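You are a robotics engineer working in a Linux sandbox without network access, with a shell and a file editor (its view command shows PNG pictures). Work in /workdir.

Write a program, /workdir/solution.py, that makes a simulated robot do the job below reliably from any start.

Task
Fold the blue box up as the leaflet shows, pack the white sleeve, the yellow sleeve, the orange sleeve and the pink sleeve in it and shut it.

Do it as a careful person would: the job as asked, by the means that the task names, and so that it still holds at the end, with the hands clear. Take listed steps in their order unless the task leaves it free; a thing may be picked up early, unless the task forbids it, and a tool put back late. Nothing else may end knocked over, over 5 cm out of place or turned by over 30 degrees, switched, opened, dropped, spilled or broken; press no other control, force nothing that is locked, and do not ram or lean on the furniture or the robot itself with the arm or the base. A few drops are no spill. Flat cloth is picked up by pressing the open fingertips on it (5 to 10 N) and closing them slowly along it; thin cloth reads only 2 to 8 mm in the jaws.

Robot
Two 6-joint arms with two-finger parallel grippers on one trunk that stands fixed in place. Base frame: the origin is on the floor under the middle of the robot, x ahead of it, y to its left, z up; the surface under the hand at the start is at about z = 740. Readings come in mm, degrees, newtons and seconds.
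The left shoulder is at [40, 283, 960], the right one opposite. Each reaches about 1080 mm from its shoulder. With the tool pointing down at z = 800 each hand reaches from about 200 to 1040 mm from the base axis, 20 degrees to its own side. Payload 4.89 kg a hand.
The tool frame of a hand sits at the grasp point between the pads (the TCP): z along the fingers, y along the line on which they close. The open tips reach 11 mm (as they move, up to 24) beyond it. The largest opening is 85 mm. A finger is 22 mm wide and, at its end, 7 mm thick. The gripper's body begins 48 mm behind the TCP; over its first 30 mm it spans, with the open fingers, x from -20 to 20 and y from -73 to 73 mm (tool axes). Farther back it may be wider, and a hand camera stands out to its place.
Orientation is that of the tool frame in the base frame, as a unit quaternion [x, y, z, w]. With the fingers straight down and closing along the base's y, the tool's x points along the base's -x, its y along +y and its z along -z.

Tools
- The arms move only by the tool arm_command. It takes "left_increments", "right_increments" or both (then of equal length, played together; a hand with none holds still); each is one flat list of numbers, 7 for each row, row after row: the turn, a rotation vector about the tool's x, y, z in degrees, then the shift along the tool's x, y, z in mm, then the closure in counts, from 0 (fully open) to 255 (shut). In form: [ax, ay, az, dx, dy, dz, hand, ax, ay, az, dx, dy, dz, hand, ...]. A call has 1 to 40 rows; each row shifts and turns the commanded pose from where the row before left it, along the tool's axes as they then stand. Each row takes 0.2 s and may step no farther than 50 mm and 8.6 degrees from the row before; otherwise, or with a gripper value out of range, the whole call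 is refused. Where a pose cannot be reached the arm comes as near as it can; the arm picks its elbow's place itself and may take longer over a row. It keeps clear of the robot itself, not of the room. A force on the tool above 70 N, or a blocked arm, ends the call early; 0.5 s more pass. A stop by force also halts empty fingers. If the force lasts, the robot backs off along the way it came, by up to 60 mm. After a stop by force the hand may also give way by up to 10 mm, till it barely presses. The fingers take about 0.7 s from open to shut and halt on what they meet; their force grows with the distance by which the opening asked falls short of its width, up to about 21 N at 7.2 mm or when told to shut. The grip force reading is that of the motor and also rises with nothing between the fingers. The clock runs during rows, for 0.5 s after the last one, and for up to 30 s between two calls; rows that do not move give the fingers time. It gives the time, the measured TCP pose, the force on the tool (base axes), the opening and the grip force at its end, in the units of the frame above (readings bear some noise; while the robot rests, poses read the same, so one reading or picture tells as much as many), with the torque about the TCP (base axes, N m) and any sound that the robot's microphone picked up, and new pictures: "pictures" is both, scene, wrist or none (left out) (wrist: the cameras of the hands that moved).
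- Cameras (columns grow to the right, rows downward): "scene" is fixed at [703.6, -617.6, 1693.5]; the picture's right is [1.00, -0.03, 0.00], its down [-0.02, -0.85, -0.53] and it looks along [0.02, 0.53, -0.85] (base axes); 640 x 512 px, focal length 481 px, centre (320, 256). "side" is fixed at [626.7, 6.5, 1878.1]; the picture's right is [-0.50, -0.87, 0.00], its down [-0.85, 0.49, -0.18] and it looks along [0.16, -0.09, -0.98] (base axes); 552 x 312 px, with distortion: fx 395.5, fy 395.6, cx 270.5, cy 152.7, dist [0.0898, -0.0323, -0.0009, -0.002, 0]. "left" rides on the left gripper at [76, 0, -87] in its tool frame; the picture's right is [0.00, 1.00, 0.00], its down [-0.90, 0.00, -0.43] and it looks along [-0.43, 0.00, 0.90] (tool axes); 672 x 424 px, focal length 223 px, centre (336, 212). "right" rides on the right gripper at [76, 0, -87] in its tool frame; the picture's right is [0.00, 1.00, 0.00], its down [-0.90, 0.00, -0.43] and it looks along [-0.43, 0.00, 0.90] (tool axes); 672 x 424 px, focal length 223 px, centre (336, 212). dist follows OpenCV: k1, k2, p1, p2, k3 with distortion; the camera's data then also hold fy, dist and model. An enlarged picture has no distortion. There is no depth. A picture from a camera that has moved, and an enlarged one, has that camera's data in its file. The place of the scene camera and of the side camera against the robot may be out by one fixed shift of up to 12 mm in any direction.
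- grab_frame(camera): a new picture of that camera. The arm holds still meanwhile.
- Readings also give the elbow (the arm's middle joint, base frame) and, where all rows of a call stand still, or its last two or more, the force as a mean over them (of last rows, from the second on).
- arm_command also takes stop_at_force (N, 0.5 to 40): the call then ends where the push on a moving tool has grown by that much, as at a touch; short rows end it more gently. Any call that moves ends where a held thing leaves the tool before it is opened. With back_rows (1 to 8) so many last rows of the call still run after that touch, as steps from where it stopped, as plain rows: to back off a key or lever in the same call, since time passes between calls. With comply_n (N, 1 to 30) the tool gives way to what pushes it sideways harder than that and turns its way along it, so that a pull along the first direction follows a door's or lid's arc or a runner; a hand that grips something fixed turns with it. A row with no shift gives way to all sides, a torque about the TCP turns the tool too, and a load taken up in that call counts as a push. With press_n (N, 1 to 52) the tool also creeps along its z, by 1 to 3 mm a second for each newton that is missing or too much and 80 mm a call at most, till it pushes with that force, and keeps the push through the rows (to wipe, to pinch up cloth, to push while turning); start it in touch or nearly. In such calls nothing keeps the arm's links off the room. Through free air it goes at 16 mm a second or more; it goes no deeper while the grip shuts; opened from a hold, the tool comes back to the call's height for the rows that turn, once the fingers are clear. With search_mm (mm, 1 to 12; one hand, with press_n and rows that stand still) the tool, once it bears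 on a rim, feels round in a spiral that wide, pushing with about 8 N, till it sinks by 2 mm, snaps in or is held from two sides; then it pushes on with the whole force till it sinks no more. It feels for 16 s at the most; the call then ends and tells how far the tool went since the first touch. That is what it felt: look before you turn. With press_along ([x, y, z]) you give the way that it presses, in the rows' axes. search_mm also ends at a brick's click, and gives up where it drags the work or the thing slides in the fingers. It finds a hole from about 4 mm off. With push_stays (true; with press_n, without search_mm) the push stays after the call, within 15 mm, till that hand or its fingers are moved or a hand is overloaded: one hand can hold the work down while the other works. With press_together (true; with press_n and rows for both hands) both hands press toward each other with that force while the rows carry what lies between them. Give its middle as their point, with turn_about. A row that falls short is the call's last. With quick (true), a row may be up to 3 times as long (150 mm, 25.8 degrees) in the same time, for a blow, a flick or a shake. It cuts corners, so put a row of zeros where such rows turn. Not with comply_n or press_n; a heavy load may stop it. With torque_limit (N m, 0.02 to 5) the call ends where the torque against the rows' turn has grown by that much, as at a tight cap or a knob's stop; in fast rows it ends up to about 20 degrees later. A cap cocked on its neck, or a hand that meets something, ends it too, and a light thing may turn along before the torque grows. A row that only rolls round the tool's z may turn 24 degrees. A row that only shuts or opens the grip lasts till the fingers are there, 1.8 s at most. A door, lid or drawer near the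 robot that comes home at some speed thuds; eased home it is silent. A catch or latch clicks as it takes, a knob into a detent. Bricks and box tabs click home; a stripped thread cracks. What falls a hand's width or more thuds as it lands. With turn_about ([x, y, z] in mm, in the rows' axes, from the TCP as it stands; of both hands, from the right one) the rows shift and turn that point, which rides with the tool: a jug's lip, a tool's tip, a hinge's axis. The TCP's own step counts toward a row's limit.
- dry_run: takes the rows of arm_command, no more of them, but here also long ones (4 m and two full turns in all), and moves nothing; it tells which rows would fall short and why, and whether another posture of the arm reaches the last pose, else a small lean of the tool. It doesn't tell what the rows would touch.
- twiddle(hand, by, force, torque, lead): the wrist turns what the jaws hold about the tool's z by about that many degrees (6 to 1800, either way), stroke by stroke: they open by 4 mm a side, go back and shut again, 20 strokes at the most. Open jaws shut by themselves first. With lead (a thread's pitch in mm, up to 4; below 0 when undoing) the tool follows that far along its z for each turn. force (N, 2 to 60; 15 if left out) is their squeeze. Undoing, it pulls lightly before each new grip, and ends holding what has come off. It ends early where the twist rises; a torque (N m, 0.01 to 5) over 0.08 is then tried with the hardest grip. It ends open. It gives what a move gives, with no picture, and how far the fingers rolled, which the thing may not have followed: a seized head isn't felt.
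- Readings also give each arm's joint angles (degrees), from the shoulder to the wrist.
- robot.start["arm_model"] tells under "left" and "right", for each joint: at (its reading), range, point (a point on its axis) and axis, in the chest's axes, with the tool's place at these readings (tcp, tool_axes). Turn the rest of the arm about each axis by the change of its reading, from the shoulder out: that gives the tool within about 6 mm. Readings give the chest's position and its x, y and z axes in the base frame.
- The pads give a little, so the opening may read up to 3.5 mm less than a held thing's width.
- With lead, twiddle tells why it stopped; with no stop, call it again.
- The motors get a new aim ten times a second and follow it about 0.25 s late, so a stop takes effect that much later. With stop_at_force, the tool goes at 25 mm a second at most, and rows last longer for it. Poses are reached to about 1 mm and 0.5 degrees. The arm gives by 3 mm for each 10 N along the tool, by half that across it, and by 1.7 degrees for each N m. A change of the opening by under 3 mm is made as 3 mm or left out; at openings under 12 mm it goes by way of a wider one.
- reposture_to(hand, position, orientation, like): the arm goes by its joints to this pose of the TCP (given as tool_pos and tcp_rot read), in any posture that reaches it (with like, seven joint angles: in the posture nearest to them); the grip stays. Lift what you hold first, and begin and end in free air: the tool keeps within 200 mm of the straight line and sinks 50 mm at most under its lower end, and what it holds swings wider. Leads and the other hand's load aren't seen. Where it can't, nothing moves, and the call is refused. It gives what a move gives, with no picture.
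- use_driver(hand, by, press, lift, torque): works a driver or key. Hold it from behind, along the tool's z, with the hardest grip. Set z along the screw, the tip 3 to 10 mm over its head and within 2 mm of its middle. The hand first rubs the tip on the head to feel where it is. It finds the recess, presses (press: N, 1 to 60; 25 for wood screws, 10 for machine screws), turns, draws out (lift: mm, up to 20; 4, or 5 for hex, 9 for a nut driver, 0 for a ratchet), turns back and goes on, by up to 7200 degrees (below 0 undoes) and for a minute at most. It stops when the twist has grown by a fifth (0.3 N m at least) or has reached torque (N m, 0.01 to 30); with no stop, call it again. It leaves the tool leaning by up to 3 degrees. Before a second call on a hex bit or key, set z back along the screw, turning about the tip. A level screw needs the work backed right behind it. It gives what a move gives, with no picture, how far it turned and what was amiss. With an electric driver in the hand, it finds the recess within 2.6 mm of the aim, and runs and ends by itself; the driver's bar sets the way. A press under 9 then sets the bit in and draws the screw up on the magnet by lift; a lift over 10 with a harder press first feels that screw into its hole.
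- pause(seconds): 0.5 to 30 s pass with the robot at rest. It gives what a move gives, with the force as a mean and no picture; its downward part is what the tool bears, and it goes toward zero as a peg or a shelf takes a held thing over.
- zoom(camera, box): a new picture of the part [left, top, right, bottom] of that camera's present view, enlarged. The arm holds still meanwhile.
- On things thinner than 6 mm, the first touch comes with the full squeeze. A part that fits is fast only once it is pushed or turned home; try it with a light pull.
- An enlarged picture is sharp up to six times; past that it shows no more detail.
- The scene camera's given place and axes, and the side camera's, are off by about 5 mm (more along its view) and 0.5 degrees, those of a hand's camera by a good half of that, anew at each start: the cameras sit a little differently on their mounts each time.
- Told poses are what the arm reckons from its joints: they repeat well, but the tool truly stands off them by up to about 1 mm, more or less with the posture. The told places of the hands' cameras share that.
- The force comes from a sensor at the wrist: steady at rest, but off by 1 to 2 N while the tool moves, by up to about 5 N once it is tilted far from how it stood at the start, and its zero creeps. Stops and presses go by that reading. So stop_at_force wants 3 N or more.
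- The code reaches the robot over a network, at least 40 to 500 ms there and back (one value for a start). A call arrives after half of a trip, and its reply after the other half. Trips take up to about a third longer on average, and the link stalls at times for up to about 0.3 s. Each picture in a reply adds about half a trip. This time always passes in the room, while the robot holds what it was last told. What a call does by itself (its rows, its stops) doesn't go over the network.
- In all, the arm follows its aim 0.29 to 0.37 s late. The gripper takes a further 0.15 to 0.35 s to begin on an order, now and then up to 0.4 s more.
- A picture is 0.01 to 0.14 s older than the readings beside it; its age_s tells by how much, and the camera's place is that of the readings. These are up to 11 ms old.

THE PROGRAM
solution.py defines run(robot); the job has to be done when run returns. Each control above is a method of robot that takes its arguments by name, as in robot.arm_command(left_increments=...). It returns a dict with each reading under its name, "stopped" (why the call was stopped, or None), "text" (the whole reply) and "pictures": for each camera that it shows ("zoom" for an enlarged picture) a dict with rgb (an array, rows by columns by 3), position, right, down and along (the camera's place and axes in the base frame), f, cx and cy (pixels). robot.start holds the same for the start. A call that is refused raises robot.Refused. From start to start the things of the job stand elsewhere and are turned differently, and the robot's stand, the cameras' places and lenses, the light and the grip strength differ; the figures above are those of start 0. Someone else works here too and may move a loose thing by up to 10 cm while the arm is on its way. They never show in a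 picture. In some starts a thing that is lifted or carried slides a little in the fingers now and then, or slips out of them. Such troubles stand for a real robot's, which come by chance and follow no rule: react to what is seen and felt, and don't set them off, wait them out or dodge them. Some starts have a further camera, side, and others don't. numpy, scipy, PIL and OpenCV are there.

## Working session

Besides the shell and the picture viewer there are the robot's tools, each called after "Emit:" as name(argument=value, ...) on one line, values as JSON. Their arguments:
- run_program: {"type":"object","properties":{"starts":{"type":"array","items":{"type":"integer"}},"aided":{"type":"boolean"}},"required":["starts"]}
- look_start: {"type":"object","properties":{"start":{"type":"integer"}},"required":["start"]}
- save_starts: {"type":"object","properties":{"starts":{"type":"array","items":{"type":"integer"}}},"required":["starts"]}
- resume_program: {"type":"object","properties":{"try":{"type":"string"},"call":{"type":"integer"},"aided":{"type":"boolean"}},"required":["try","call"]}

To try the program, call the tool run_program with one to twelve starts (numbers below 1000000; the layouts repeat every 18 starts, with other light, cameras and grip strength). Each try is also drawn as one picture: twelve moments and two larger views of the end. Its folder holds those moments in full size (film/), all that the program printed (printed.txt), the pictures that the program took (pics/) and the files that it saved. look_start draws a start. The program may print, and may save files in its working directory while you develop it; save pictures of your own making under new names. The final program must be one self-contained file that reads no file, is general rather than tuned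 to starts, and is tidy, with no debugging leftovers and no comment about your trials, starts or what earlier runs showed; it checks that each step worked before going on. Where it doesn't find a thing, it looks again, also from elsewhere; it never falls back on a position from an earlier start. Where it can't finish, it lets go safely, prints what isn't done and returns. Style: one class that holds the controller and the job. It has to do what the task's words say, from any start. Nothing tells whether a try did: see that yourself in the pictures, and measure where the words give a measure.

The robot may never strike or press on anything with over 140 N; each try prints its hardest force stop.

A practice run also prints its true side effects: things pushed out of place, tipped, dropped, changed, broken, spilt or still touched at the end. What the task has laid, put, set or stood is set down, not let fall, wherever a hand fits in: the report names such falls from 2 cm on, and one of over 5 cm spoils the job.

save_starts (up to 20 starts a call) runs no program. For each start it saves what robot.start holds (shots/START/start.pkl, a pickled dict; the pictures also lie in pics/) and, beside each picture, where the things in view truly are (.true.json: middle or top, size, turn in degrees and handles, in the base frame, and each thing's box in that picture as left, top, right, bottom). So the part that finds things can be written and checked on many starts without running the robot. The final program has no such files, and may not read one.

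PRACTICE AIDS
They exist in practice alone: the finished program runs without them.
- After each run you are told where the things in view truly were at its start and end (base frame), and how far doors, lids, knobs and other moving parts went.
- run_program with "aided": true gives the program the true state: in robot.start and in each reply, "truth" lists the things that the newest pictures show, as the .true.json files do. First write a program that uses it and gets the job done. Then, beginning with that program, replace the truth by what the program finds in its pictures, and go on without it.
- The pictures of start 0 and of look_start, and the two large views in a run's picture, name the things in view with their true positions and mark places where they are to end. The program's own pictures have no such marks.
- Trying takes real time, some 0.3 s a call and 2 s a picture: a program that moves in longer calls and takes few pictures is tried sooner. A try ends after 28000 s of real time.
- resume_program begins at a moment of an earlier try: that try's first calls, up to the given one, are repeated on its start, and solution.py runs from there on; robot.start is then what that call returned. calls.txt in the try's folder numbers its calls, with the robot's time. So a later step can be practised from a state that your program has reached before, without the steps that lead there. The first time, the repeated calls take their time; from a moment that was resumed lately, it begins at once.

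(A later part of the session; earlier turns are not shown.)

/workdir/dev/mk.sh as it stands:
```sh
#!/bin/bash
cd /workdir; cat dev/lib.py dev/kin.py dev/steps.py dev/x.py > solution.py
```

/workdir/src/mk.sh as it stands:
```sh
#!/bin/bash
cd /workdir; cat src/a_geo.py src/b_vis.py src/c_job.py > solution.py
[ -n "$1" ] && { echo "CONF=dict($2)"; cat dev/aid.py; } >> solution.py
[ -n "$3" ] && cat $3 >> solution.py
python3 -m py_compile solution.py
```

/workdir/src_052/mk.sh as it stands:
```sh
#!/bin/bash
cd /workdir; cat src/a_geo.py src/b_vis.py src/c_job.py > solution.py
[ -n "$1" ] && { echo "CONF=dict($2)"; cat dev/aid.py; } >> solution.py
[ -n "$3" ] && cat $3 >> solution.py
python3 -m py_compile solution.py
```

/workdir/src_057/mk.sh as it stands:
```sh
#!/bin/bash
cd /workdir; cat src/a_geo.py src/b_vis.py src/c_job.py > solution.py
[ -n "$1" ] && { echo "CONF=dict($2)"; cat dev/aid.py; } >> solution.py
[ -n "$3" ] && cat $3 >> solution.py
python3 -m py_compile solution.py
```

```bash
cd /workdir && sed -n 420,929p src/c_job.py
```

```text
            self.set_aside(max(in_the_way, key=lambda name: abs(self.sleeves[name][0, 3])), needed)
        raise RuntimeError("a sleeve is still in the way")

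    def set_aside(self, name, needed):
        tips = 14
        side = self.pick(name, tips)
        start = self.sleeves[name]
        others = distance_map([rectangle(pose, *SLEEVE[:2]) for other, pose in self.sleeves.items() if other != name])
        border = cv2.distanceTransform(self.on_table(MAP, 0).astype(np.uint8), cv2.DIST_L2, 5) * CELL

        def score(poses):
            slack = np.min([room(needed, poses) - 24, room(others, poses) - 40, room(border, poses) - 20], axis=0)
            stretch = np.linalg.norm(poses[:, :2, 3] - (283 * side, 40), axis=1)
            return (np.minimum(slack, 12) - np.maximum(stretch - 820, 0)
                    - 0.03 * np.linalg.norm(poses[:, :3, 3] - start[:3, 3], axis=1))

        spot, _ = climb(score, planar(420 * side, self.edge + 260, 90, SLEEVE[2] / 2), [((220, 8), (200, 8), (60, 30))])
        if min(room(others, spot[None])[0], room(border, spot[None])[0]) < 10:
            raise RuntimeError(f"there is no room to set the {name} sleeve aside")
        start, goal = (self.grip_on(pose, tips) @ self.true_grasp(tips) for pose in (start, spot))
        path = np.array([between(start, goal, share) for share in np.linspace(0, 1, 15)])
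        lift = 22 if room(others, path).min() > 20 else 66
        self.go(side, moved(self.here(side, WORLD), z=lift), base=WORLD, step=20)
        self.carry([moved(goal, z=lift)], WORLD, step=20)
        self.carry([moved(goal, z=14)], WORLD, step=15)
        self.set_down(goal, 62, WORLD)
        self.sleeves[name] = spot
        self.lift_off(side, 100)
        self.refind(name, [self.shoot(side)])

    # -------------------------------------------------------------- folding the tray

    def bring_to_edge(self):
        """Slides the blank till its front hangs over the table's edge, where fingers get under it."""
        def on_card(side):
            u = 45 if ("outer", side) in self.angles else 195 if "front" in self.angles else 145
            return tips_at((u * side, 25, CARD), lean(), 20)

        goal = planar(0, self.edge + OVERHANG, 0)
        self.let_go()
        for _ in range(6):
            square = np.linalg.inv(self.box) @ planar(*self.box[:2, 3], 0)
            self.look({side: square @ self.near_view(side, -10 if self.angles.get("front") else 70) for side in HANDS})
            if abs(self.box[0, 3]) < 25 and all(abs(self.overhang(side) - 35) < 8 for side in HANDS):
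                return
            self.touch_down({side: on_card(side) for side in HANDS}, 20, 140)
            held = {side: moved(self.here(side), z=-5) for side in HANDS}
            self.move(held, step=4)
            self.both(lambda side: [between(self.box, goal, share) @ held[side] for share in np.linspace(0, 1, 7)],
                      base=WORLD, step=12, turn=3)
            self.box = goal
            self.both(lambda side: moved(held[side], z=25), step=10)
        raise RuntimeError("the blank does not slide to the table's edge")

    def keep_at_edge(self, side=0):
        if not 24 < self.overhang(side) < 50:
            self.bring_to_edge()

    def overhang(self, side):
        """How far the front corner of a side flap stands out beyond the table's edge."""
        return self.edge - apply(self.box, (240.5 * side, -73.5, 0))[1]

    def start_back_crease(self):
        """Tips the floor up against the held back wall, which then stands off the table."""
        self.doubts = {"back": (0, 60)}
        self.keep_at_edge()
        self.hold(LEFT, -60, 115, lean(-0.6, 0, (-1, 0, 0)), 0, force=11, height=150)

        def under_front(angle, out=0, slant=0.47):
            crease = vec(0, 78.3, CARD / 2)
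            tipped = frame(rotation((-angle, 0, 0)), crease) @ frame(origin=-crease)
            return moved(tipped @ poke("front", (70, -140.5), {}, tipped[:3, :3].T @ lean(0, -slant), 20), v=-out)

        self.fly({RIGHT: moved(under_front(0, 25, 0.25), z=-6)}, 0)
        self.go(RIGHT, [moved(under_front(0), z=-6)] + [under_front(a) for a in span(0, 55, 3)])
        self.go(RIGHT, [under_front(a, max(0, 36 - a) * 1.3, np.interp(a, [14, 36], [0.3, 0.47]))
                        for a in span(55, 14, 3)] + [under_front(14, 45, 0.2)])
        self.let_go(20)
        self.fly({RIGHT: self.near_view(RIGHT, 40)})
        self.hold(LEFT, -30, 5, lean(0, -0.2), 50, height=130)
        self.angles["back"] = 20
        self.look({RIGHT: self.near_view(RIGHT, 40)}, self.doubts)
        self.expect("back", 12)

    def raise_back_wall(self):
        """Pushes the lid over by its wing, first with the floor held, then well past upright."""
        def under_wing(angle):
            axes = lean(min(1.2, 0.55 + angle * 0.012), 0.25, (-1, 0, 0))
            return poke("lid", (157, 215), {"back": angle}, axes, 20 + max(0, angle - 90) * 0.6)

        self.doubts = {"back": (10, 100)}
        if not self.holder:
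            self.hold(LEFT, -30, 5, lean(0, -0.2), 50)
        self.fly({RIGHT: moved(under_wing(10), u=25)}, 0, 120)
        self.go(RIGHT, [under_wing(a) for a in (*span(10, 106, 6), *span(106, 32, 12))])
        self.let_go(80)
        self.hold(LEFT, -212, 20, lean(-0.5, 0, (-1, 0, 0)), FULL_OPENING, height=100)
        self.go(RIGHT, [under_wing(a) for a in span(32, 156, 6)], wait=10)
        self.go(RIGHT, [under_wing(a) for a in span(156, 64, 10)]
                + [moved(under_wing(64), u=60), moved(under_wing(64), u=70, v=-200, z=30)])
        self.let_go()
        self.angles.update(back=76, lid=8)
        self.look({side: self.near_view(side) for side in HANDS}, self.doubts)
        self.expect("back", 62, 100)

    def raise_front_wall(self):
        def under_front(angle, slant=0.47):
            return poke("front", (85, -140.5), {"front": angle}, lean(0.3, -slant), 20 - max(0, angle - 60) * 0.07)

        self.doubts = {"front": (0, 100)}
        self.keep_at_edge()
        self.hold_floor(LEFT)
        self.fly({RIGHT: moved(under_front(0, 0.25), v=-25, z=-6)}, 0, 110)
        self.go(RIGHT, [moved(under_front(0), z=-6)] + [under_front(a) for a in span(0, 148)], wait=10)
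        self.go(RIGHT, [under_front(a) for a in span(148, 65, 12)])
        self.angles["front"] = 80
        self.look({RIGHT: self.near_view(RIGHT)}, self.doubts)
        self.expect("front", 62, 100)

    def fold_ears(self, side):
        """Bends both ears of one side far into the box, from where they spring back to square."""
        front, back = ("front ear", side), ("back ear", side)
        self.doubts = {front: (0, 90), back: (0, 90)}
        self.hold_floor(-side)
        self.look({side: self.near_view(side)})
        walls = {"front": self.angles["front"] + 2, "back": self.angles["back"]}

        def on_front_ear(angle):
            return poke(front, (165 * side, -108), {**walls, front: angle}, lean(0.3 * side, -0.1))

        def on_back_ear(angle):
            share = np.clip((angle - 30) / 100, 0, 1)
            axes = lean((0.9 - 0.6 * share) * side, 0.2 - 0.45 * share)
            return poke(back, (168 * side, 108), {**walls, back: angle}, axes)

        self.fly({side: on_front_ear(-14)}, 0, 105)
        self.go(side, [on_front_ear(a) for a in span(-14, 162, 10)], wait=5)
        behind = on_back_ear(-14)
        self.go(side, [on_front_ear(a) for a in span(162, 70, 15)]
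                + [moved(behind, u=60 * side, v=-110), moved(behind, u=45 * side), behind])
        self.go(side, [on_back_ear(a) for a in span(-14, 162, 10)], wait=5)
        self.go(side, [on_back_ear(a) for a in span(162, 70, 15)])
        self.angles.update({front: 85, back: 85})
        self.look({side: self.near_view(side)}, self.doubts)
        self.expect(front, 60)
        self.expect(back, 60)

    def raise_side_wall(self, side):
        """Lifts a side flap between the fingers, then pinches it and creases it along its top."""
        outer, top, gap = ("outer", side), ("top", side), 36
        self.doubts = {outer: (0, 70), top: (0, 90)}
        self.keep_at_edge(side)
        self.hold_floor(-side)
        self.look({side: self.near_view(side)})
        v = (self.edge - 19 - apply(self.box, (240 * side, 0, 0))[1]) / self.box[1, 1]

        def lifting(angle):
            share, axes = max(angle, 0) / 50, lean(0.84 * side)
            end = vec((113.2 + 127.3 * np.cos(np.radians(angle))) * side, v * (1 - np.clip(2 * share - 0.8, 0, 1)),
                      127.3 * np.sin(np.radians(angle)))
            upward = vec(-0.766 * side, 0, 0.643)
            return tips_at(end + axes[:, 2] * (15 + 26 * share ** 2) + gap / 2 * upward, axes, gap)

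        def astride(wall, bend, opening=CARD, out=0, aside=0):
            pose = fold({outer: wall, top: bend})[top]
            return tips_at(apply(pose, ((176 + out) * side, 0, aside)), aim(-side * pose[:3, 0], NEAR), opening)

        self.fly({side: moved(lifting(-3), u=20 * side)}, gap, 60)
        self.go(side, [lifting(a) for a in span(-3, 50, 5)]
                + [astride(a, 0, gap, 24, gap / 2 - 2) for a in span(50, 90)[1:]]
                + [astride(90, 0, gap, 0, gap / 2 - 6)])
        self.go(side, astride(90, 0), 0, wait=4)
        if not 0.9 < self.width(side) < 4:
            raise RuntimeError("the side wall is not in the fingers")
        self.go(side, [astride(90 - 79 * s, 102 * s) for s in np.linspace(0, 1, 13)], wait=4)
        self.go(side, [astride(11 + 31 * s, 102 - 52 * s) for s in np.linspace(0, 1, 6)])
        self.go(side, astride(42, 50, gap), gap, wait=2)
        self.go(side, astride(42, 50, gap, 80))
        self.angles.update({outer: 41, top: 50})
        self.look({side: self.near_view(side)}, self.doubts)
        self.expect(outer, 20)
        self.expect(top, 25)

    def lean_lid_back(self, side):
        """Bends the lid back a little, so that the inner walls pass it and its wings."""
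        def on_lid(angle):
            return poke("lid", (70 * side, 270), {"back": 90, "lid": angle}, lean(0.6 * side, -1), face=1)

        self.fly({side: on_lid(22)}, 0, 220)
        self.go(side, [on_lid(a) for a in span(22, -26)], wait=3)
        self.go(side, [on_lid(a) for a in span(-26, 22, 12)])
        self.angles["lid"] = -4

    @staticmethod
    def claw(side, wall, bend, wide=False):
        """Pose and opening with one fingertip on the inner wall and the other behind the outer wall."""
        inner = ("inner", side)
        pose = fold({("outer", side): wall, ("top", side): min(bend, 90), inner: max(0, bend - 90)})[inner]
        u, _, z = apply(pose, (np.interp(bend, [100, 150], [218, 234]) * side, 0, -4.5)) * (side, 1, 1)
        tilt, wall = np.radians([np.interp(wall + bend, [150, 180, 200, 212], [52, 24, 8, 0]), wall])
        opening = 68 if wide else ((114.5 - u) * np.sin(wall) + z * np.cos(wall)) / np.sin(wall + tilt) - 3.5
        u, z = (u, z) + (opening / 2 + 3.5) * vec(np.cos(tilt), -np.sin(tilt))
        return tips_at((u * side, 0, z), lean(np.tan(tilt) * side), opening), opening

    def roll_side_wall(self, side):
        """Rolls the inner wall down over the ears, which the front and back walls must keep low."""
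        outer, top, inner = (("outer", side), ("top", side), ("inner", side))

        def stroke(*stations, wide=False):
            return [self.claw(side, *(vec(*a) + (vec(*b) - a) * share), wide) for a, b in zip(stations, stations[1:])
                    for share in np.linspace(0, 1, int(np.abs(vec(*b) - a).max() / 5) + 2)]

        self.doubts = {outer: (10, 90), top: (30, 180)}
        if self.locked:
            self.hold_floor(-side)
        else:
            self.hold_ears(-side)
        self.lean_lid_back(side)
        self.look({side: self.near_view(side)}, {outer: (10, 90)})
        wall, bend = self.angles[outer], self.angles[top]
        if wall < 80:
            hooked = max(bend + 8, 66)
            hook = 152 - hooked, hooked
            start, wide = self.claw(side, wall - 12, bend - 5, True)
            self.fly({side: start}, wide, 140)
            self.go(side, stroke((wall - 12, bend - 5), hook, wide=True), wait=1)
            end, narrow = self.claw(side, *hook)
            self.go(side, [(between(self.here(side), end, share), wide + share * (narrow - wide))
                           for share in np.linspace(0, 1, 6)], wait=1)
            if not self.go(side, stroke(hook, (89, max(hooked, 90)), (89, 165)), stop_at_force=20):
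                raise RuntimeError("the inner wall is stuck")
        else:
            self.fly({side: self.on_wall(side, 16)}, 36)
        self.close_wall(side)
        self.seat_tabs(side)
        self.angles.update(dict.fromkeys(("front", "back", ("front ear", side), ("back ear", side), outer, top, inner), 90))
        self.locked = True

    @staticmethod
    def on_wall(side, z, slant=0):
        return tips_at((111 * side, 0, z), lean(slant * side))

    def close_wall(self, side):
        """Squeezes the inner wall against the outer one; rocking the fingers eases its tabs over the floor."""
        self.go(side, self.on_wall(side, 11), 0, wait=4)
        for slant in (0.1, 0.14, 0.18):
            if self.width(side) > 8:
                self.go(side, [self.on_wall(side, 13, slant), self.on_wall(side, 13)], turn=2, wait=1)

    def seat_tabs(self, side):
        """Wipes the inner wall down till its tabs find their slots, and presses till they click."""
        clicks = self.clicks
        for opening in (4.5, 3.5, 2.5):
            self.go(side, self.on_wall(side, 24), 20, wait=2)
            self.grip(side, opening, wait=4)
            if not 4 < self.width(side) < 9:
                raise RuntimeError("the inner wall does not close on the outer one")
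            self.go(side, self.on_wall(side, 1), step=2)
            self.go(side, self.on_wall(side, 8), 24, wait=2)
            self.go(side, self.on_wall(side, 80))
            if self.clicks == clicks:
                self.grip(side, 0)
                self.go(side, self.on_wall(side, 62), step=4)
                self.bear_down(side, 24)
                self.lift_off(side, 26)
            if self.clicks > clicks:
                return
            self.go(side, self.on_wall(side, 80), 24, wait=2)
        raise RuntimeError("the tabs do not click home")

    def move_tray(self):
        """Takes the tray by its side walls and slides it wholly onto the table."""
        self.let_go()
        self.look({side: self.near_view(side) for side in HANDS})
        self.fly({side: self.on_wall(side, 80) for side in HANDS}, 30)
        if not self.both(lambda side: self.on_wall(side, 35), step=10, stop_at_force=5):
            raise RuntimeError("the fingers met the tray's walls")
        self.both(lambda side: self.on_wall(side, 35), 0, wait=3)
        if not all(4 < self.width(side) < 9 for side in HANDS):
            raise RuntimeError("the tray's walls are not in the fingers")
        self.both(lambda side: [between(self.box, PACKING_PLACE, share) @ self.on_wall(side, 35)
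                                for share in np.linspace(0, 1, 5)], base=WORLD, step=15, turn=3)
        self.box = PACKING_PLACE
        self.both(lambda side: self.on_wall(side, 35), 30, wait=2)
        self.overview()
        shift, turn = apart(self.box, PACKING_PLACE)
        if shift > 25 or turn > 8:
            raise RuntimeError("the tray did not follow the hands")

    # -------------------------------------------------------------- packing

    @staticmethod
    def over(u, v=6, bottom=CARD):
        """A sleeve's pose in the box, or over it."""
        return planar(u, v, -90, bottom + SLEEVE[2] / 2)

    def pack(self, name):
        """Gets a sleeve into its slot, where it may already lie if it slipped out of the fingers."""
        slot = self.over(SLOTS[name])
        if apart(self.sleeves[name], self.box @ slot)[0] > 60 or not self.peek(RIGHT, {name: slot}):
            side = self.lay_in(name)
            if not self.peek(side, {name: slot}):
                raise RuntimeError(f"the {name} sleeve does not lie in its slot")
        del self.sleeves[name]

    def lay_in(self, name):
        """Lays a sleeve clear of the side walls and the front, where wings and flap go; gives the hand."""
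        u = SLOTS[name]
        side = self.pick(name, 26 if len(self.packed) == len(SLOTS) - 1 else 20)
        self.go(side, moved(self.here(side), z=85), step=25)
        self.carry([self.over(290 * side, -15, 85)], step=25)
        self.look({-side: self.near_view(-side)})
        self.carry([self.over(250 * side, -5, 80), self.over(u, -3, 80)], step=25)
        for _ in range(3):
            if self.carry([self.over(u, -2, 74), self.over(u, 0, 62), self.over(u, 2, 25), self.over(u, 5, 10)],
                          step=8, stop_at_force=5):
                self.set_down(self.over(u), 48)
                self.go(side, moved(self.here(side), z=55), step=15)
                return side
            self.lift_off(side, 15)
        raise RuntimeError(f"the {name} sleeve met something on its way down")

    def peek(self, side, expected):
        """Looks into the box; if these sleeves lie as expected, they count as packed."""
        u = np.mean([pose[0, 3] for pose in expected.values()])
        self.fly({-side: self.high_view(-side)})
        self.fly({side: vantage(vec(u, -95, 250), (u, -42, 0))}, 72, 100)
        view = self.shoot(side)
        self.fly({side: self.high_view(side)}, 0)
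        fits = {name: fit_sleeve([view], self.box @ pose, 9, TOP_EDGES) for name, pose in expected.items()}
        if any(clarity < 0.3 or tint_error(name, tint_of([view], pose)) > 0.65 for name, (pose, clarity) in fits.items()):
            return False
        self.packed.update({name: np.linalg.inv(self.box) @ pose for name, (pose, _) in fits.items()})
        return True

    def close_up_sleeves(self):
        """Pushes the first three sleeves together, with the tray held by its left wall."""
        def finger(u, z):
            return tips_at((u, 6, z), lean())

        self.fly({LEFT: tips_at((-111, 0, 80), lean()), RIGHT: finger(91, 80)}, 26)
        self.grip(RIGHT, 0)
        if not self.move({LEFT: tips_at((-111, 0, 50), lean()), RIGHT: finger(91, 30)}, step=10, stop_at_force=5):
            raise RuntimeError("the fingers met something beside the sleeves")
        self.grip(LEFT, 0)
        self.go(RIGHT, [finger(75, 25), finger(44, 25)], step=6)
        self.move({RIGHT: [(finger(52, 25), 0), (finger(52, 70), 0)], LEFT: (self.here(LEFT), 26)}, step=15)
        self.go(LEFT, moved(self.here(LEFT), z=40))
        self.fly({LEFT: self.high_view(LEFT)}, 0)
        if not self.peek(RIGHT, {name: self.over(u) for name, u in zip(self.packed, (-78, -34, 10))}):
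            raise RuntimeError("the sleeves do not lie side by side")

    # -------------------------------------------------------------- shutting

    def overview(self, scans=None, height=150):
        self.look({side: self.high_view(side) for side in HANDS}, scans, height)

    def lid_angles(self):
        """The lid's and back wall's bend, as that of a lid on an upright wall."""
        return {"back": 90, "lid": self.angles["lid"] + self.angles["back"] - 90}

    def bend_wing(self, side):
        wing = ("wing", side)
        self.doubts = {wing: (0, 90)}
        self.overview()

        def astride(angle, opening=CARD, out=0):
            pose = fold({**self.lid_angles(), wing: angle})[wing]
            fingers = -pose[:3, :3] @ unit((0.6 * side, 1, 0))
            return tips_at(apply(pose, (130 * side, 250, 0)) - out * fingers, aim(fingers, side * pose[:3, 0]), opening)

        start = self.angles.get(wing, 0)
        self.fly({side: astride(start, 40, 50)}, 40, 250)
        self.go(side, astride(start))
        self.grip(side, 0)
        if not 0.9 < self.width(side) < 4:
            raise RuntimeError("the wing is not in the fingers")
        self.go(side, [astride(a) for a in span(start, 118)], wait=3)
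        self.go(side, [astride(a) for a in span(118, 62)])
        self.grip(side, 25, wait=2)
        self.go(side, [astride(62, 25, 50), astride(30, 25, 110)])
        self.angles[wing] = 61
        self.overview(self.doubts, 300)
        self.expect(wing, 42)

    def bend_flap(self):
        """Hooks the flap far over with one hand while a finger of the other backs the lid."""
        self.doubts = {"flap": (0, 100)}
        lid = self.lid_angles()

        def claw(angle, up=0, gap=0):
            panels = fold({**lid, "flap": angle})
            _, v, z = apply(panels["flap"], (0, np.interp(angle, [0, 60], [335, 340]), -CARD / 2))
            crease = apply(panels["lid"], (0, 294.9, 0))[1]
            front = v + np.interp(angle, [0, 20, 70, 100], [10, 7, 6, 0]) + gap
            opening = max(crease + np.interp(angle, [90, 130], [12, 2]) - front, 20)
            return tips_at((5, front + opening / 2, z + up), lean(camera=(1, 0, 0)), opening), opening

        def backing(angle, gap=0):
            return poke("lid", (-10, np.interp(angle, [20, 45, 80], [280, 262, 205])), lid, lean(-0.7, -2.1), 0, gap, 1)

        self.fly({LEFT: backing(0, 90)}, 0)
        self.go(LEFT, backing(0), step=15)
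        start, opening = claw(0, gap=20)
        self.fly({RIGHT: start}, opening, 325)
        self.move({RIGHT: [claw(a) for a in span(0, 95, 5)], LEFT: [backing(a) for a in span(0, 95, 5)]})
        self.go(LEFT, [moved(backing(95, 50), z=-10), moved(backing(95, 110), u=-40)])
        self.go(RIGHT, [claw(a) for a in span(95, 146)], wait=3)
        self.go(RIGHT, [claw(a) for a in span(146, 75, 12)] + [claw(75, 50)])
        self.go(LEFT, moved(self.here(LEFT), u=-150))
        self.angles["flap"] = 81
        self.overview(self.doubts, 200)
        self.expect("flap", 62)

    @staticmethod
    def fork(side, raised, out=0, back=0):
        """The pose whose open fingers straddle a wing's crease, with the lid so far from shut."""
        pose = fold({"back": 90, "lid": 90 - raised})["lid"]
        along, normal, outward = pose[:3, 1], -pose[:3, 2], vec(side, 0, 0)
        corner = unit(normal + outward)
        tilt = np.radians(np.interp(raised, [25, 90], [65, 30]))
        axes = aim(-corner * np.sin(tilt) - along * np.cos(tilt), along * np.sin(tilt) - corner * np.cos(tilt))
        point = apply(pose, (105 * side, 255, 0)) + corner * (11 * np.cos(tilt) - 24)
        return tips_at(point + outward * (out - 2) + normal * back, axes, 50)

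    def shut(self):
        """Lowers the lid with its wings held in, guides the flap behind the front wall, and presses."""
        def on_lid(raised, gap=0):
            return poke("lid", (-55, 235), {"back": 90, "lid": 90 - raised}, lean(-0.45, 0.15), 0, gap)

        def on_flap(raised, bend, depth=42, gap=0):
            angles = {"back": 90, "lid": 90 - raised, "flap": bend}
            return poke("flap", (15, 294.9 + depth), angles, lean(0.35, -0.75, (1, 0, 0)), 0, gap)

        self.doubts = {"lid": (-10, 92), ("wing", LEFT): (40, 90), ("wing", RIGHT): (40, 90), "flap": (50, 95)}
        raised = 90 - self.lid_angles()["lid"]
        self.fly({side: moved(self.fork(side, raised, 90, 8), z=30) for side in HANDS}, 50)
        self.both(lambda side: self.fork(side, raised, 25, 8))
        self.both(lambda side: self.fork(side, raised, 0, 8), step=8)
        self.both(lambda side: [self.fork(side, r) for r in span(raised, 27, 5)])

        self.go(LEFT, [self.fork(LEFT, 27, 15, 15), self.fork(LEFT, 27, 20, 50)])
        self.go(LEFT, on_lid(29, 40), 0, wait=2)
        self.go(LEFT, on_lid(28), step=8)
        self.go(RIGHT, [self.fork(RIGHT, 27, 15, 15), self.fork(RIGHT, 27, 40, 70)])
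        self.fly({RIGHT: on_flap(29, 70, gap=10)}, 0, 170)
        self.go(RIGHT, [on_flap(29, bend) for bend in span(70, 104)])
        self.move({LEFT: [on_lid(r) for r in span(29, 17, 3)],
                   RIGHT: [on_flap(r, 104, np.interp(r, [17, 24], [32, 42])) for r in span(29, 17, 3)]})
        self.go(RIGHT, moved(self.here(RIGHT), 20, -40, 40))
        self.go(LEFT, [on_lid(r) for r in span(17, -2, 3)], wait=3)
        self.go(LEFT, on_lid(0, 40))
        self.angles.update({"lid": 90, "flap": 90, ("wing", LEFT): 90, ("wing", RIGHT): 90})
        self.overview(self.doubts)
        self.expect("lid", 84)

    # -------------------------------------------------------------- the whole

    def steps(self):
        return [
            ("find the blank and the sleeves", self.survey),
            ("set sleeves out of the way", self.clear_the_way),
            ("bring the blank to the table's edge", self.bring_to_edge),
            ("start the back crease", self.start_back_crease),
            ("raise the back wall", self.raise_back_wall),
            ("raise the front wall", self.raise_front_wall),
            ("fold the right ears in", self.fold_ears, RIGHT),
            ("fold the left ears in", self.fold_ears, LEFT),
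            ("raise the left wall", self.raise_side_wall, LEFT),
            ("raise the right wall", self.raise_side_wall, RIGHT),
            ("roll the left wall in", self.roll_side_wall, LEFT),
            ("roll the right wall in", self.roll_side_wall, RIGHT),
            ("move the tray back from the edge", self.move_tray),
            ("pack the white sleeve", self.pack, "white"),
            ("pack the yellow sleeve", self.pack, "yellow"),
            ("pack the orange sleeve", self.pack, "orange"),
            ("make room for the last sleeve", self.close_up_sleeves),
            ("pack the pink sleeve", self.pack, "pink"),
            ("bend the left wing", self.bend_wing, LEFT),
            ("bend the right wing", self.bend_wing, RIGHT),
            ("bend the flap", self.bend_flap),
            ("shut the box", self.shut),
        ]

    def attempt(self, title, action, *arguments):
        """Tries a step up to four times; after a failure, the hands back out and look afresh."""
        self.doubts = {}
        for earlier in range(4):
            try:
                if earlier and self.table is not None:
                    self.find_box_again()
                action(*arguments)
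                return True
            except (RuntimeError, ValueError, self.robot.Refused) as error:
                print(f"Could not {title}: {error}.")
                with suppress(RuntimeError, self.robot.Refused):
                    self.withdraw()
        return False

    def run(self):
        steps = self.steps()
        for index, step in enumerate(steps):
            if not self.attempt(*step):
                print("Not done: " + "; ".join(step[0] for step in steps[index:]) + ".")
                return
        print("The box is folded, packed and shut.")


def run(robot):
    BoxPacker(robot).run()
```

```bash
cd /workdir && cat src/b_vis.py
```

```text
# ------------------------------------------------------------------ pictures

BLUE = np.float32([-1, 0.5, 0.5])


def make_view(hand, picture, mount):
    """A hand camera's picture as log colours and blueness, with the camera's pose."""
    axes = Rotation.from_matrix(np.column_stack([picture[k] for k in ("right", "down", "along")]))
    rgb = cv2.GaussianBlur(np.asarray(picture["rgb"], np.float32), (0, 0), 0.6)
    colour, value = np.log(rgb + 6), rgb.max(axis=2)
    return SimpleNamespace(
        hand=hand, colour=colour, red=colour[..., 0].copy(), blueness=colour @ BLUE, dark=value < 0.27 * np.percentile(value, 75),
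        pose=np.linalg.inv(BENCH) @ frame(axes.as_matrix(), picture["position"]) @ mount,
        f=picture["f"], centre=vec(picture["cx"], picture["cy"]) - 0.5, card=None, table=None)


def project(view, points, pose=None):
    pose = view.pose if pose is None else pose
    local = (points - pose[:3, 3]) @ pose[:3, :3]
    return view.f * local[..., :2] / np.maximum(local[..., 2:], 1) + view.centre


def sample(image, pixels):
    """The image's values at these pixels, NaN beyond its border."""
    flat = np.clip(pixels, -9, 9999).reshape(-1, 2).astype(np.float32)
    grid = np.pad(flat, ((0, 512 - len(flat) % 512), (0, 0))).reshape(-1, 512, 2)
    values = cv2.remap(image, grid, None, cv2.INTER_LINEAR, borderValue=(np.nan,) * 4)
    return values.reshape(-1, *image.shape[2:])[:len(flat)].reshape(pixels.shape[:-1] + image.shape[2:])


def mean(values, axis=None, default=np.nan):
    """The mean of those values that are known."""
    count = np.isfinite(values).sum(axis)
    return np.where(count > 0, np.nansum(values, axis) / np.maximum(count, 1), default)


def lattice(*axes):
    return np.stack(np.meshgrid(*axes, indexing="ij"), axis=-1)


CELL = 4
MAP = lattice(np.arange(-760, 760, CELL), np.arange(340, 1100, CELL), [0.0])[:, :, 0]


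def learn_colours(views):
    """The log colours of the table and of the card, which fill most of the bench's middle."""
    middle = MAP[(np.abs(MAP[..., 0]) < 450) & (np.abs(MAP[..., 1] - 730) < 190)]
    colours = np.vstack([sample(np.where(view.dark[..., None], np.float32("nan"), view.colour), project(view, middle))
                         for view in views])
    colours = colours[np.isfinite(colours[:, 0])]
    card = colours @ BLUE > np.mean(np.percentile(colours @ BLUE, [10, 97]))
    return np.median(colours[~card], axis=0), np.median(colours[card], axis=0)


def mark_card(view, table, card):
    """Adds the map that is 1 on the card and -1 off it. All maps become NaN on the black grippers."""
    low, high = table @ BLUE, card @ BLUE
    share = np.float32((view.blueness - low) / (high - low))
    view.table, view.card = table, np.clip((share - 0.66) / 0.12, -1, 1)
    black = np.uint8(view.dark & (cv2.blur(share, (5, 5)) < 0.72))
    black = cv2.dilate(cv2.erode(black, np.ones((7, 7), np.uint8)), np.ones((13, 13), np.uint8)) > 0
    for image in (view.colour, view.blueness, view.card):
        image[black] = np.nan


def climb(score, pose, grids, axes=(0, 1, 5)):
    """The best pose near the given one, over ever finer grids of (range, step) for each axis.

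    Axes 0 to 2 are shifts along the pose's own axes, 3 to 5 are turns about them.
    """
    for grid in grids:
        offsets = lattice(*[np.arange(-extent, extent + step / 2, step) for extent, step in grid])
        twists = np.zeros((offsets[..., 0].size, 6))
        twists[:, axes] = offsets.reshape(len(twists), -1)
        changes = np.tile(np.eye(4), (len(twists), 1, 1))
        changes[:, :3, :3], changes[:, :3, 3] = rotation(twists[:, 3:]), twists[:, :3]
        poses = pose @ changes
        scores = np.concatenate([score(poses[i:i + 2000]) for i in range(0, len(poses), 2000)])
        pose = poses[np.argmax(scores)]
    return pose, scores.max()


def place(poses, points):
    """The points as they lie in each of many poses."""
    return np.einsum("nij,...j->n...i", poses[:, :3, :3], points) + poses[:, :3, 3].reshape(
        -1, *[1] * (points.ndim - 1), 3)


# ------------------------------------------------------------------ finding the box

def silhouette(view, box, panels):
    mask = np.zeros(view.card.shape, np.uint8)
    for name, pose in panels.items():
        pixels = np.clip(project(view, apply(box @ pose, outline(name))), -9999, 9999)
        cv2.fillPoly(mask, [np.round(pixels * 16).astype(np.int32)], 1, shift=4)
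    return mask


def overlap(views, box, angles):
    """How well the box's silhouette covers the card in the pictures."""
    panels = fold(angles)
    return sum(np.nansum(view.card[silhouette(view, box, panels) > 0]) for view in views)


def scan_creases(views, box, angles, scans):
    """The angles, with each crease of scans set within its range to where it covers the card best."""
    angles = dict(angles)
    for name, (low, high) in list(scans.items()) * min(len(scans), 2):
        values = span(low, high, 4)
        cover = np.array([overlap(views, box, {**angles, name: value}) for value in values])
        likely = values[cover >= cover.max() - 40 - 0.04 * np.ptp(cover)]
        angles[name] = likely[np.argmin(np.abs(likely - angles.get(name, 0)))]
    return angles


def search_box(views, box, angles, extent, turn):
    """The box's rough pose, within this distance and angle of the given one."""
    spots = lattice(np.arange(-234, 240, 26.0), np.arange(-130, 352, 26.0), [0.0]).reshape(-1, 3)
    points = np.vstack([
        apply(pose, spots[[cv2.pointPolygonTest(np.float32(PANELS[name][3]), tuple(spot[:2]), False) > 0
                           for spot in spots]])
        for name, pose in fold(angles).items()])

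    def score(poses):
        return sum(np.nansum(sample(view.card, project(view, place(poses, points))), axis=1) for view in views)

    return climb(score, box, [((extent, 30), (extent, 30), (turn, 10)),
                              ((30, 10), (30, 10), (12, 3)), ((9, 3), (9, 3), (3, 1))])[0]


def rim(name):
    """Points along a panel's outline, and the outward direction at each."""
    corners = outline(name)
    turning = np.sign(cv2.contourArea(np.float32(corners[:, :2]), oriented=True))
    points, normals = [], []
    for a, b in zip(corners, np.roll(corners, -1, axis=0)):
        count = int(np.linalg.norm(b - a) / 7)
        points += [a + (b - a) * (i + 0.5) / count for i in range(count)]
        normals += [turning * np.cross(unit(b - a), UP)] * count
    return np.array(points), np.array(normals)


RIMS = {name: rim(name) for name in PANELS}


def match_outline(view, box, angles, search):
    """Pairs the box's silhouette with the nearest borders of the card in a picture.

    Gives, for each panel, its points, the pixels found and the directions of search; and how
    many points of the silhouette are in sight.
    """
    panels = fold(angles)
    mask = silhouette(view, box, panels).astype(np.float32)
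    steps = np.arange(-search - 2, search + 2.1, 0.5)
    matches, in_sight = {}, 0
    for name, (points, normals) in RIMS.items():
        pose = box @ panels[name]
        points = points + UP * CARD / 2 * np.sign((view.pose[:3, 3] - pose[:3, 3]) @ pose[:3, 2])
        pixels = project(view, apply(pose, points))
        along = project(view, apply(pose, points + np.cross(normals, UP))) - pixels
        out = along[:, ::-1] * (1, -1) / (np.linalg.norm(along, axis=1, keepdims=True) + 1e-9)
        out *= np.sign(np.sum((project(view, apply(pose, points + normals)) - pixels) * out, axis=1))[:, None]
        free = (sample(mask, pixels + 3 * out) == 0) & (sample(mask, pixels + 5 * out) == 0)
        free &= np.isfinite(sample(view.card, pixels + 3 * out) + sample(view.card, pixels - 3 * out))
        if not free.any():
            continue
        points, pixels, out = points[free], pixels[free], out[free]
        lines = pixels[:, None] + steps[:, None] * out[:, None]
        card, blueness = sample(view.card, lines), sample(view.blueness, lines)
        border = (card[:, :-8] > 0) & (card[:, 8:] < 0)
        drop = np.where(border, blueness[:, :-8] - blueness[:, 8:], 0)
        best = np.argmax(drop * (1 - 0.4 * np.abs(steps[4:-4]) / search), axis=1)
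        rows, window = np.arange(len(best))[:, None], best[:, None] + np.arange(9)
        profile = blueness[rows, window]
        share = (profile - profile[:, -1:]) / np.maximum(profile[:, :1] - profile[:, -1:], 1e-3)
        offset = steps[best] + 0.5 * (np.clip(share, 0, 1).sum(axis=1) - 0.5)
        found = (drop.max(axis=1) > 0) & np.isfinite(offset)
        matches[name] = points[found], (pixels + offset[:, None] * out)[found], out[found]
        in_sight += len(points)
    return matches, in_sight


def fit_box(views, box, angles, leeway, calibrate=False):
    """Fits the box's pose, the angles named in leeway and, if asked, the cameras' mounts.

    Gives the pose, the angles, each camera's correction and the share of the outline that fits.
    """
    names = list(leeway)
    hands = sorted({view.hand for view in views}) if calibrate else []
    scale = vec(20, 20, 8, *leeway.values(), *[0.3, 0.3, 0.3, 3, 3, 3] * len(hands), 0.5)

    def unpack(x):
        x = x * scale
        mounts = x[3 + len(names):-1].reshape(-1, 6)
        return (box @ planar(*x[:3]), {**angles, **{n: angles.get(n, 0) + d for n, d in zip(names, x[3:])}},
                {hand: frame(rotation(m[:3]), m[3:]) for hand, m in zip(hands, mounts)}, x[-1])

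    def misfit(x):
        pose, bent, mounts, swell = unpack(x)
        panels = fold(bent)
        errors = [np.zeros(0)]
        for view, (matches, _) in zip(views, pairs):
            camera = view.pose @ mounts.get(view.hand, np.eye(4))
            errors += [np.sum((project(view, apply(pose @ panels[name], points), camera) - pixels) * out, axis=1)
                       + swell for name, (points, pixels, out) in matches.items()]
        return np.concatenate(errors)

    def residuals(x):
        errors = misfit(x) / (search / 4)
        return np.r_[0.25 * search * np.sign(errors) * np.sqrt(np.log1p(errors ** 2)), x]

    x = np.zeros(len(scale))
    for search in (12, 8, 5, 3):
        pose, bent, mounts, _ = unpack(x)
        pairs = [match_outline(SimpleNamespace(**{**vars(view), "pose": view.pose @ mounts.get(view.hand, np.eye(4))}),
                               pose, bent, search) for view in views]
        x = least_squares(residuals, x, max_nfev=12, x_scale=1.0, diff_step=None).x
    share = np.sum(np.abs(misfit(x)) < 1.5) / max(40, sum(count for _, count in pairs))
    return (*unpack(x)[:3], share)


# ------------------------------------------------------------------ finding the table and the sleeves

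CHROMA = np.float32([[1, 0], [-1, -1], [0, 1]])
TINTS = {"white": (-0.25, 0.35), "yellow": (-0.2, -0.5), "orange": (0.3, -0.4), "pink": (0.1, 0.65)}


def find_table(views):
    """The table's front edge (v) and its left and right edges (u)."""
    def edge(lines, across):
        drops = []
        for view in views:
            colour = sample(view.colour, project(view, lines))
            off = np.linalg.norm((colour - view.table) @ CHROMA, axis=-1)
            off[sample(view.card, project(view, lines)) > -1] = np.nan
            off[(lines[..., across] - view.pose[across, 3]) * (lines[-1, 0, across] - lines[0, 0, across]) < 0] = np.nan
            drops.append(np.minimum(off[6:], 0.5) - np.minimum(off[:-6], 0.5))
        drops = np.hstack(drops)
        drops = np.nansum(drops, axis=1) / (np.isfinite(drops).sum(axis=1) + 10)
        peak = np.argmax(drops)
        weights = np.maximum(drops - drops[peak] / 2, 0) * (np.abs(np.arange(len(drops)) - peak) < 8)
        return weights @ lines[3:-3, 0, across] / weights.sum() if drops[peak] > 0.1 else lines[-1, 0, across]

    front = edge(lattice(np.arange(-480, 481, 8.0), np.arange(640, 320, -1.0), [0.0])[:, :, 0].swapaxes(0, 1), 1)
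    return [front] + [
        edge(lattice(side * np.arange(400, 700, 1.0), front + np.arange(20, 450, 6.0), [0.0])[:, :, 0], 0)
        for side in HANDS]


def strangeness(view):
    """0 where a picture shows table or card, up to 1 where it shows something else."""
    change = view.colour - view.table
    tint = np.linalg.norm(change @ CHROMA, axis=-1)
    glare = change.mean(axis=-1)
    return (np.clip(np.maximum((tint - 0.08) / 0.14, (glare - 0.25) / 0.2), 0, 1) * (view.card < 0)
            + 0 * tint).astype(np.float32)


def sleeve_edges():
    """A sleeve's edges in stretches: their points, and the normals of the faces that meet there."""
    stretches, faces = [], []
    for axis, pieces in ((0, 4), (1, 1), (2, 1)):
        others = np.delete(np.eye(3), axis, axis=0)
        for signs in ((-1, -1), (-1, 1), (1, -1), (1, 1)):
            for share in np.linspace(-0.46, 0.46, 7 * pieces).reshape(pieces, 7):
                stretches.append((share[:, None] * np.eye(3)[axis] + signs @ others / 2) * SLEEVE)
                faces.append(others * np.array(signs)[:, None])
    return np.array(stretches), np.array(faces)


EDGES, EDGE_FACES = sleeve_edges()
TOP_EDGES = EDGES[EDGE_FACES[:, 1, 2] > 0]
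TOP_FACE = lattice(np.arange(-42, 61, 2.0), np.arange(-16, 17, 2.0), [22.0]).reshape(-1, 3)


def edge_score(views, pose, width, edges=None):
    """A score for poses near this one: how clearly the colour steps across these edges, or all in sight."""
    plans = []
    for view in views:
        sight = apply(np.linalg.inv(pose), view.pose[:3, 3]) - EDGES[:, 3]
        facing = np.einsum("efi,ei->ef", EDGE_FACES, sight) / np.linalg.norm(sight, axis=1)[:, None]
        points = EDGES[facing.max(axis=1) > 0.12] if edges is None else edges
        pixels = project(view, apply(pose, points))
        along = pixels[:, -1] - pixels[:, 0]
        across = along[:, ::-1] * (1, -1) / (np.linalg.norm(along, axis=1, keepdims=True) + 1e-9)
        image = cv2.GaussianBlur(view.colour, (0, 0), width / 2)
        plans.append((view, image, points, across[:, None] * width))

    def score(poses):
        strengths = []
        for view, image, points, across in plans:
            pixels = project(view, place(poses, points))
            step = mean(sample(image, pixels + across) - sample(image, pixels - across), axis=2)
            size = np.hypot(np.linalg.norm(step @ CHROMA, axis=-1), 0.4 * step.mean(axis=-1))
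            strengths.append(size / (size + 0.25))
        strengths = np.hstack(strengths)
        return np.nansum(strengths, axis=1) / (np.isfinite(strengths).sum(axis=1) + 3)
    return score


def fit_sleeve(views, pose, extent=12, edges=None):
    """A lying sleeve's exact pose and how clearly it shows."""
    pose, _ = climb(edge_score(views, pose, 3, edges), pose, [((extent, 3), (extent, 3), (12, 3))])
    return climb(edge_score(views, pose, 1.3, edges), pose,
                 [((3, 1), (3, 1), (3, 1)), ((0.8, 0.4), (0.8, 0.4), (0.8, 0.4))])


def lettering(view, pose):
    """A picture in which the dark print of a sleeve about this far away stands out, whatever the light."""
    millimetre = view.f / apply(np.linalg.inv(view.pose), pose[:3, 3])[2]
    return cv2.GaussianBlur(view.red, (0, 0), 1.2 * millimetre) - cv2.GaussianBlur(view.red, (0, 0), 3 * millimetre)


def print_on(view, pose):
    return sample(lettering(view, pose), project(view, apply(pose, TOP_FACE)))


def print_score(view, pose, pattern):
    """A score for poses near this one: how like the pattern the print on the sleeve's top looks."""
    image = lettering(view, pose)

    def score(poses):
        seen = sample(image, project(view, place(poses, TOP_FACE)))
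        use = np.isfinite(seen + pattern)
        a, b = np.where(use, seen, 0), np.where(use, pattern, 0)
        energy = np.maximum(np.sum(b * b, axis=1), 0.5 * np.nansum(pattern ** 2))
        return np.sum(a * b, axis=1) / np.sqrt(np.sum(a * a, axis=1) * energy + 1e-6)
    return score


def fit_held_sleeve(view, pose, pattern):
    """Finds the print of a held sleeve, which may have slid or tipped; gives its pose and the likeness."""
    score = print_score(view, pose, pattern)
    level = climb(score, pose, [((8, 2), (2, 2), (28, 2)), ((2, 0.5), (2, 0.5), (2, 0.5))], (0, 1, 2))
    if level[1] > 0.8:
        return level
    tipped = climb(score, pose, [((40, 2), (2, 2), (24, 2), (16, 4)), ((4, 1), (1, 1), (3, 1), (4, 1))], (0, 1, 2, 4))
    return tipped if tipped[1] > level[1] + 0.08 else level


def tint_of(views, pose):
    """A sleeve's colour against the table's, from the faces in sight."""
    inside = apply(pose, lattice(np.linspace(-55, 55, 12), np.linspace(-17, 17, 5), [-17, 0, 17]).reshape(-1, 3))
    tints = np.vstack([(sample(view.colour, project(view, inside)) - view.table) @ CHROMA for view in views])
    return np.nanmedian(tints, axis=0) if np.isfinite(tints).any() else np.zeros(2)


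def tint_error(name, tint):
    return np.linalg.norm(np.clip(tint, -0.6, 0.7) - TINTS[name])


def find_sleeves(views, region, most):
    """The poses and tints of the sleeves whose middles lie in a region of the map, best first."""
    slices = np.array([sample(strange, project(view, MAP + UP * z))
                       for view in views for strange in [strangeness(view)] for z in (3, 41)])
    solid = np.float32(mean(slices, axis=0, default=0) ** 2)
    offsets = lattice(*[np.arange(-22, 23) * CELL] * 2, [0.0])[:, :, 0]
    yaws = np.arange(0, 180, 10)
    fits = []
    for yaw in yaws:
        beyond = (np.abs(apply(planar(0, 0, -yaw), offsets)) - SLEEVE / 2)[..., :2].max(axis=-1)
        inner, ring = beyond < 0, (beyond > 4) & (beyond < 18)
        fits.append(cv2.filter2D(solid, -1, inner / inner.sum() - ring / ring.sum()))
    fit, turn = np.max(fits, axis=0) * region, np.argmax(fits, axis=0)
    found = []
    for _ in range(most + 3):
        cell = np.unravel_index(np.argmax(fit), fit.shape)
        if fit[cell] < 0.2:
            break
        pose, clarity = fit_sleeve(views, planar(*MAP[cell][:2], yaws[turn[cell]], SLEEVE[2] / 2))
        if clarity > 0.3 and all(apart(pose, other)[0] > 40 for _, other in found):
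            found.append((clarity + fit[cell], pose))
        fit[np.linalg.norm(MAP - MAP[cell], axis=-1) < 15] = 0
        fit[(np.abs(apply(np.linalg.inv(pose), MAP))[..., :2] < SLEEVE[:2] / 2 + 18).all(axis=-1)] = 0
    return [(pose, tint_of(views, pose)) for _, pose in sorted(found, key=lambda f: -f[0])[:most]]


def distance_map(polygons):
    """How far each cell of the map is from the nearest of these polygons."""
    free = np.ones(MAP.shape[:2], np.uint8)
    for polygon in polygons:
        cv2.fillPoly(free, [np.round(map_pixels(polygon)).astype(np.int32)], 0)
    return cv2.distanceTransform(free, cv2.DIST_L2, 5) * CELL


def map_pixels(points):
    return (points - MAP[0, 0])[..., 1::-1] / CELL


def room(distances, poses):
    """The least distance on that map from a sleeve in each of these poses."""
    footprint = lattice(np.linspace(-0.5, 0.5, 9), [-0.5, 0, 0.5], [0.0]).reshape(-1, 3) * SLEEVE
    return np.nan_to_num(sample(distances, map_pixels(place(poses, footprint)))).min(axis=1)
```

```bash
cd /workdir && src/mk.sh && cp -r src src_062 && awk 'length>120' solution.py | wc -l && python3 -m pyflakes solution.py 2>/dev/null; tail -3 solution.py
```

```text
3

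def run(robot):
    BoxPacker(robot).run()
```

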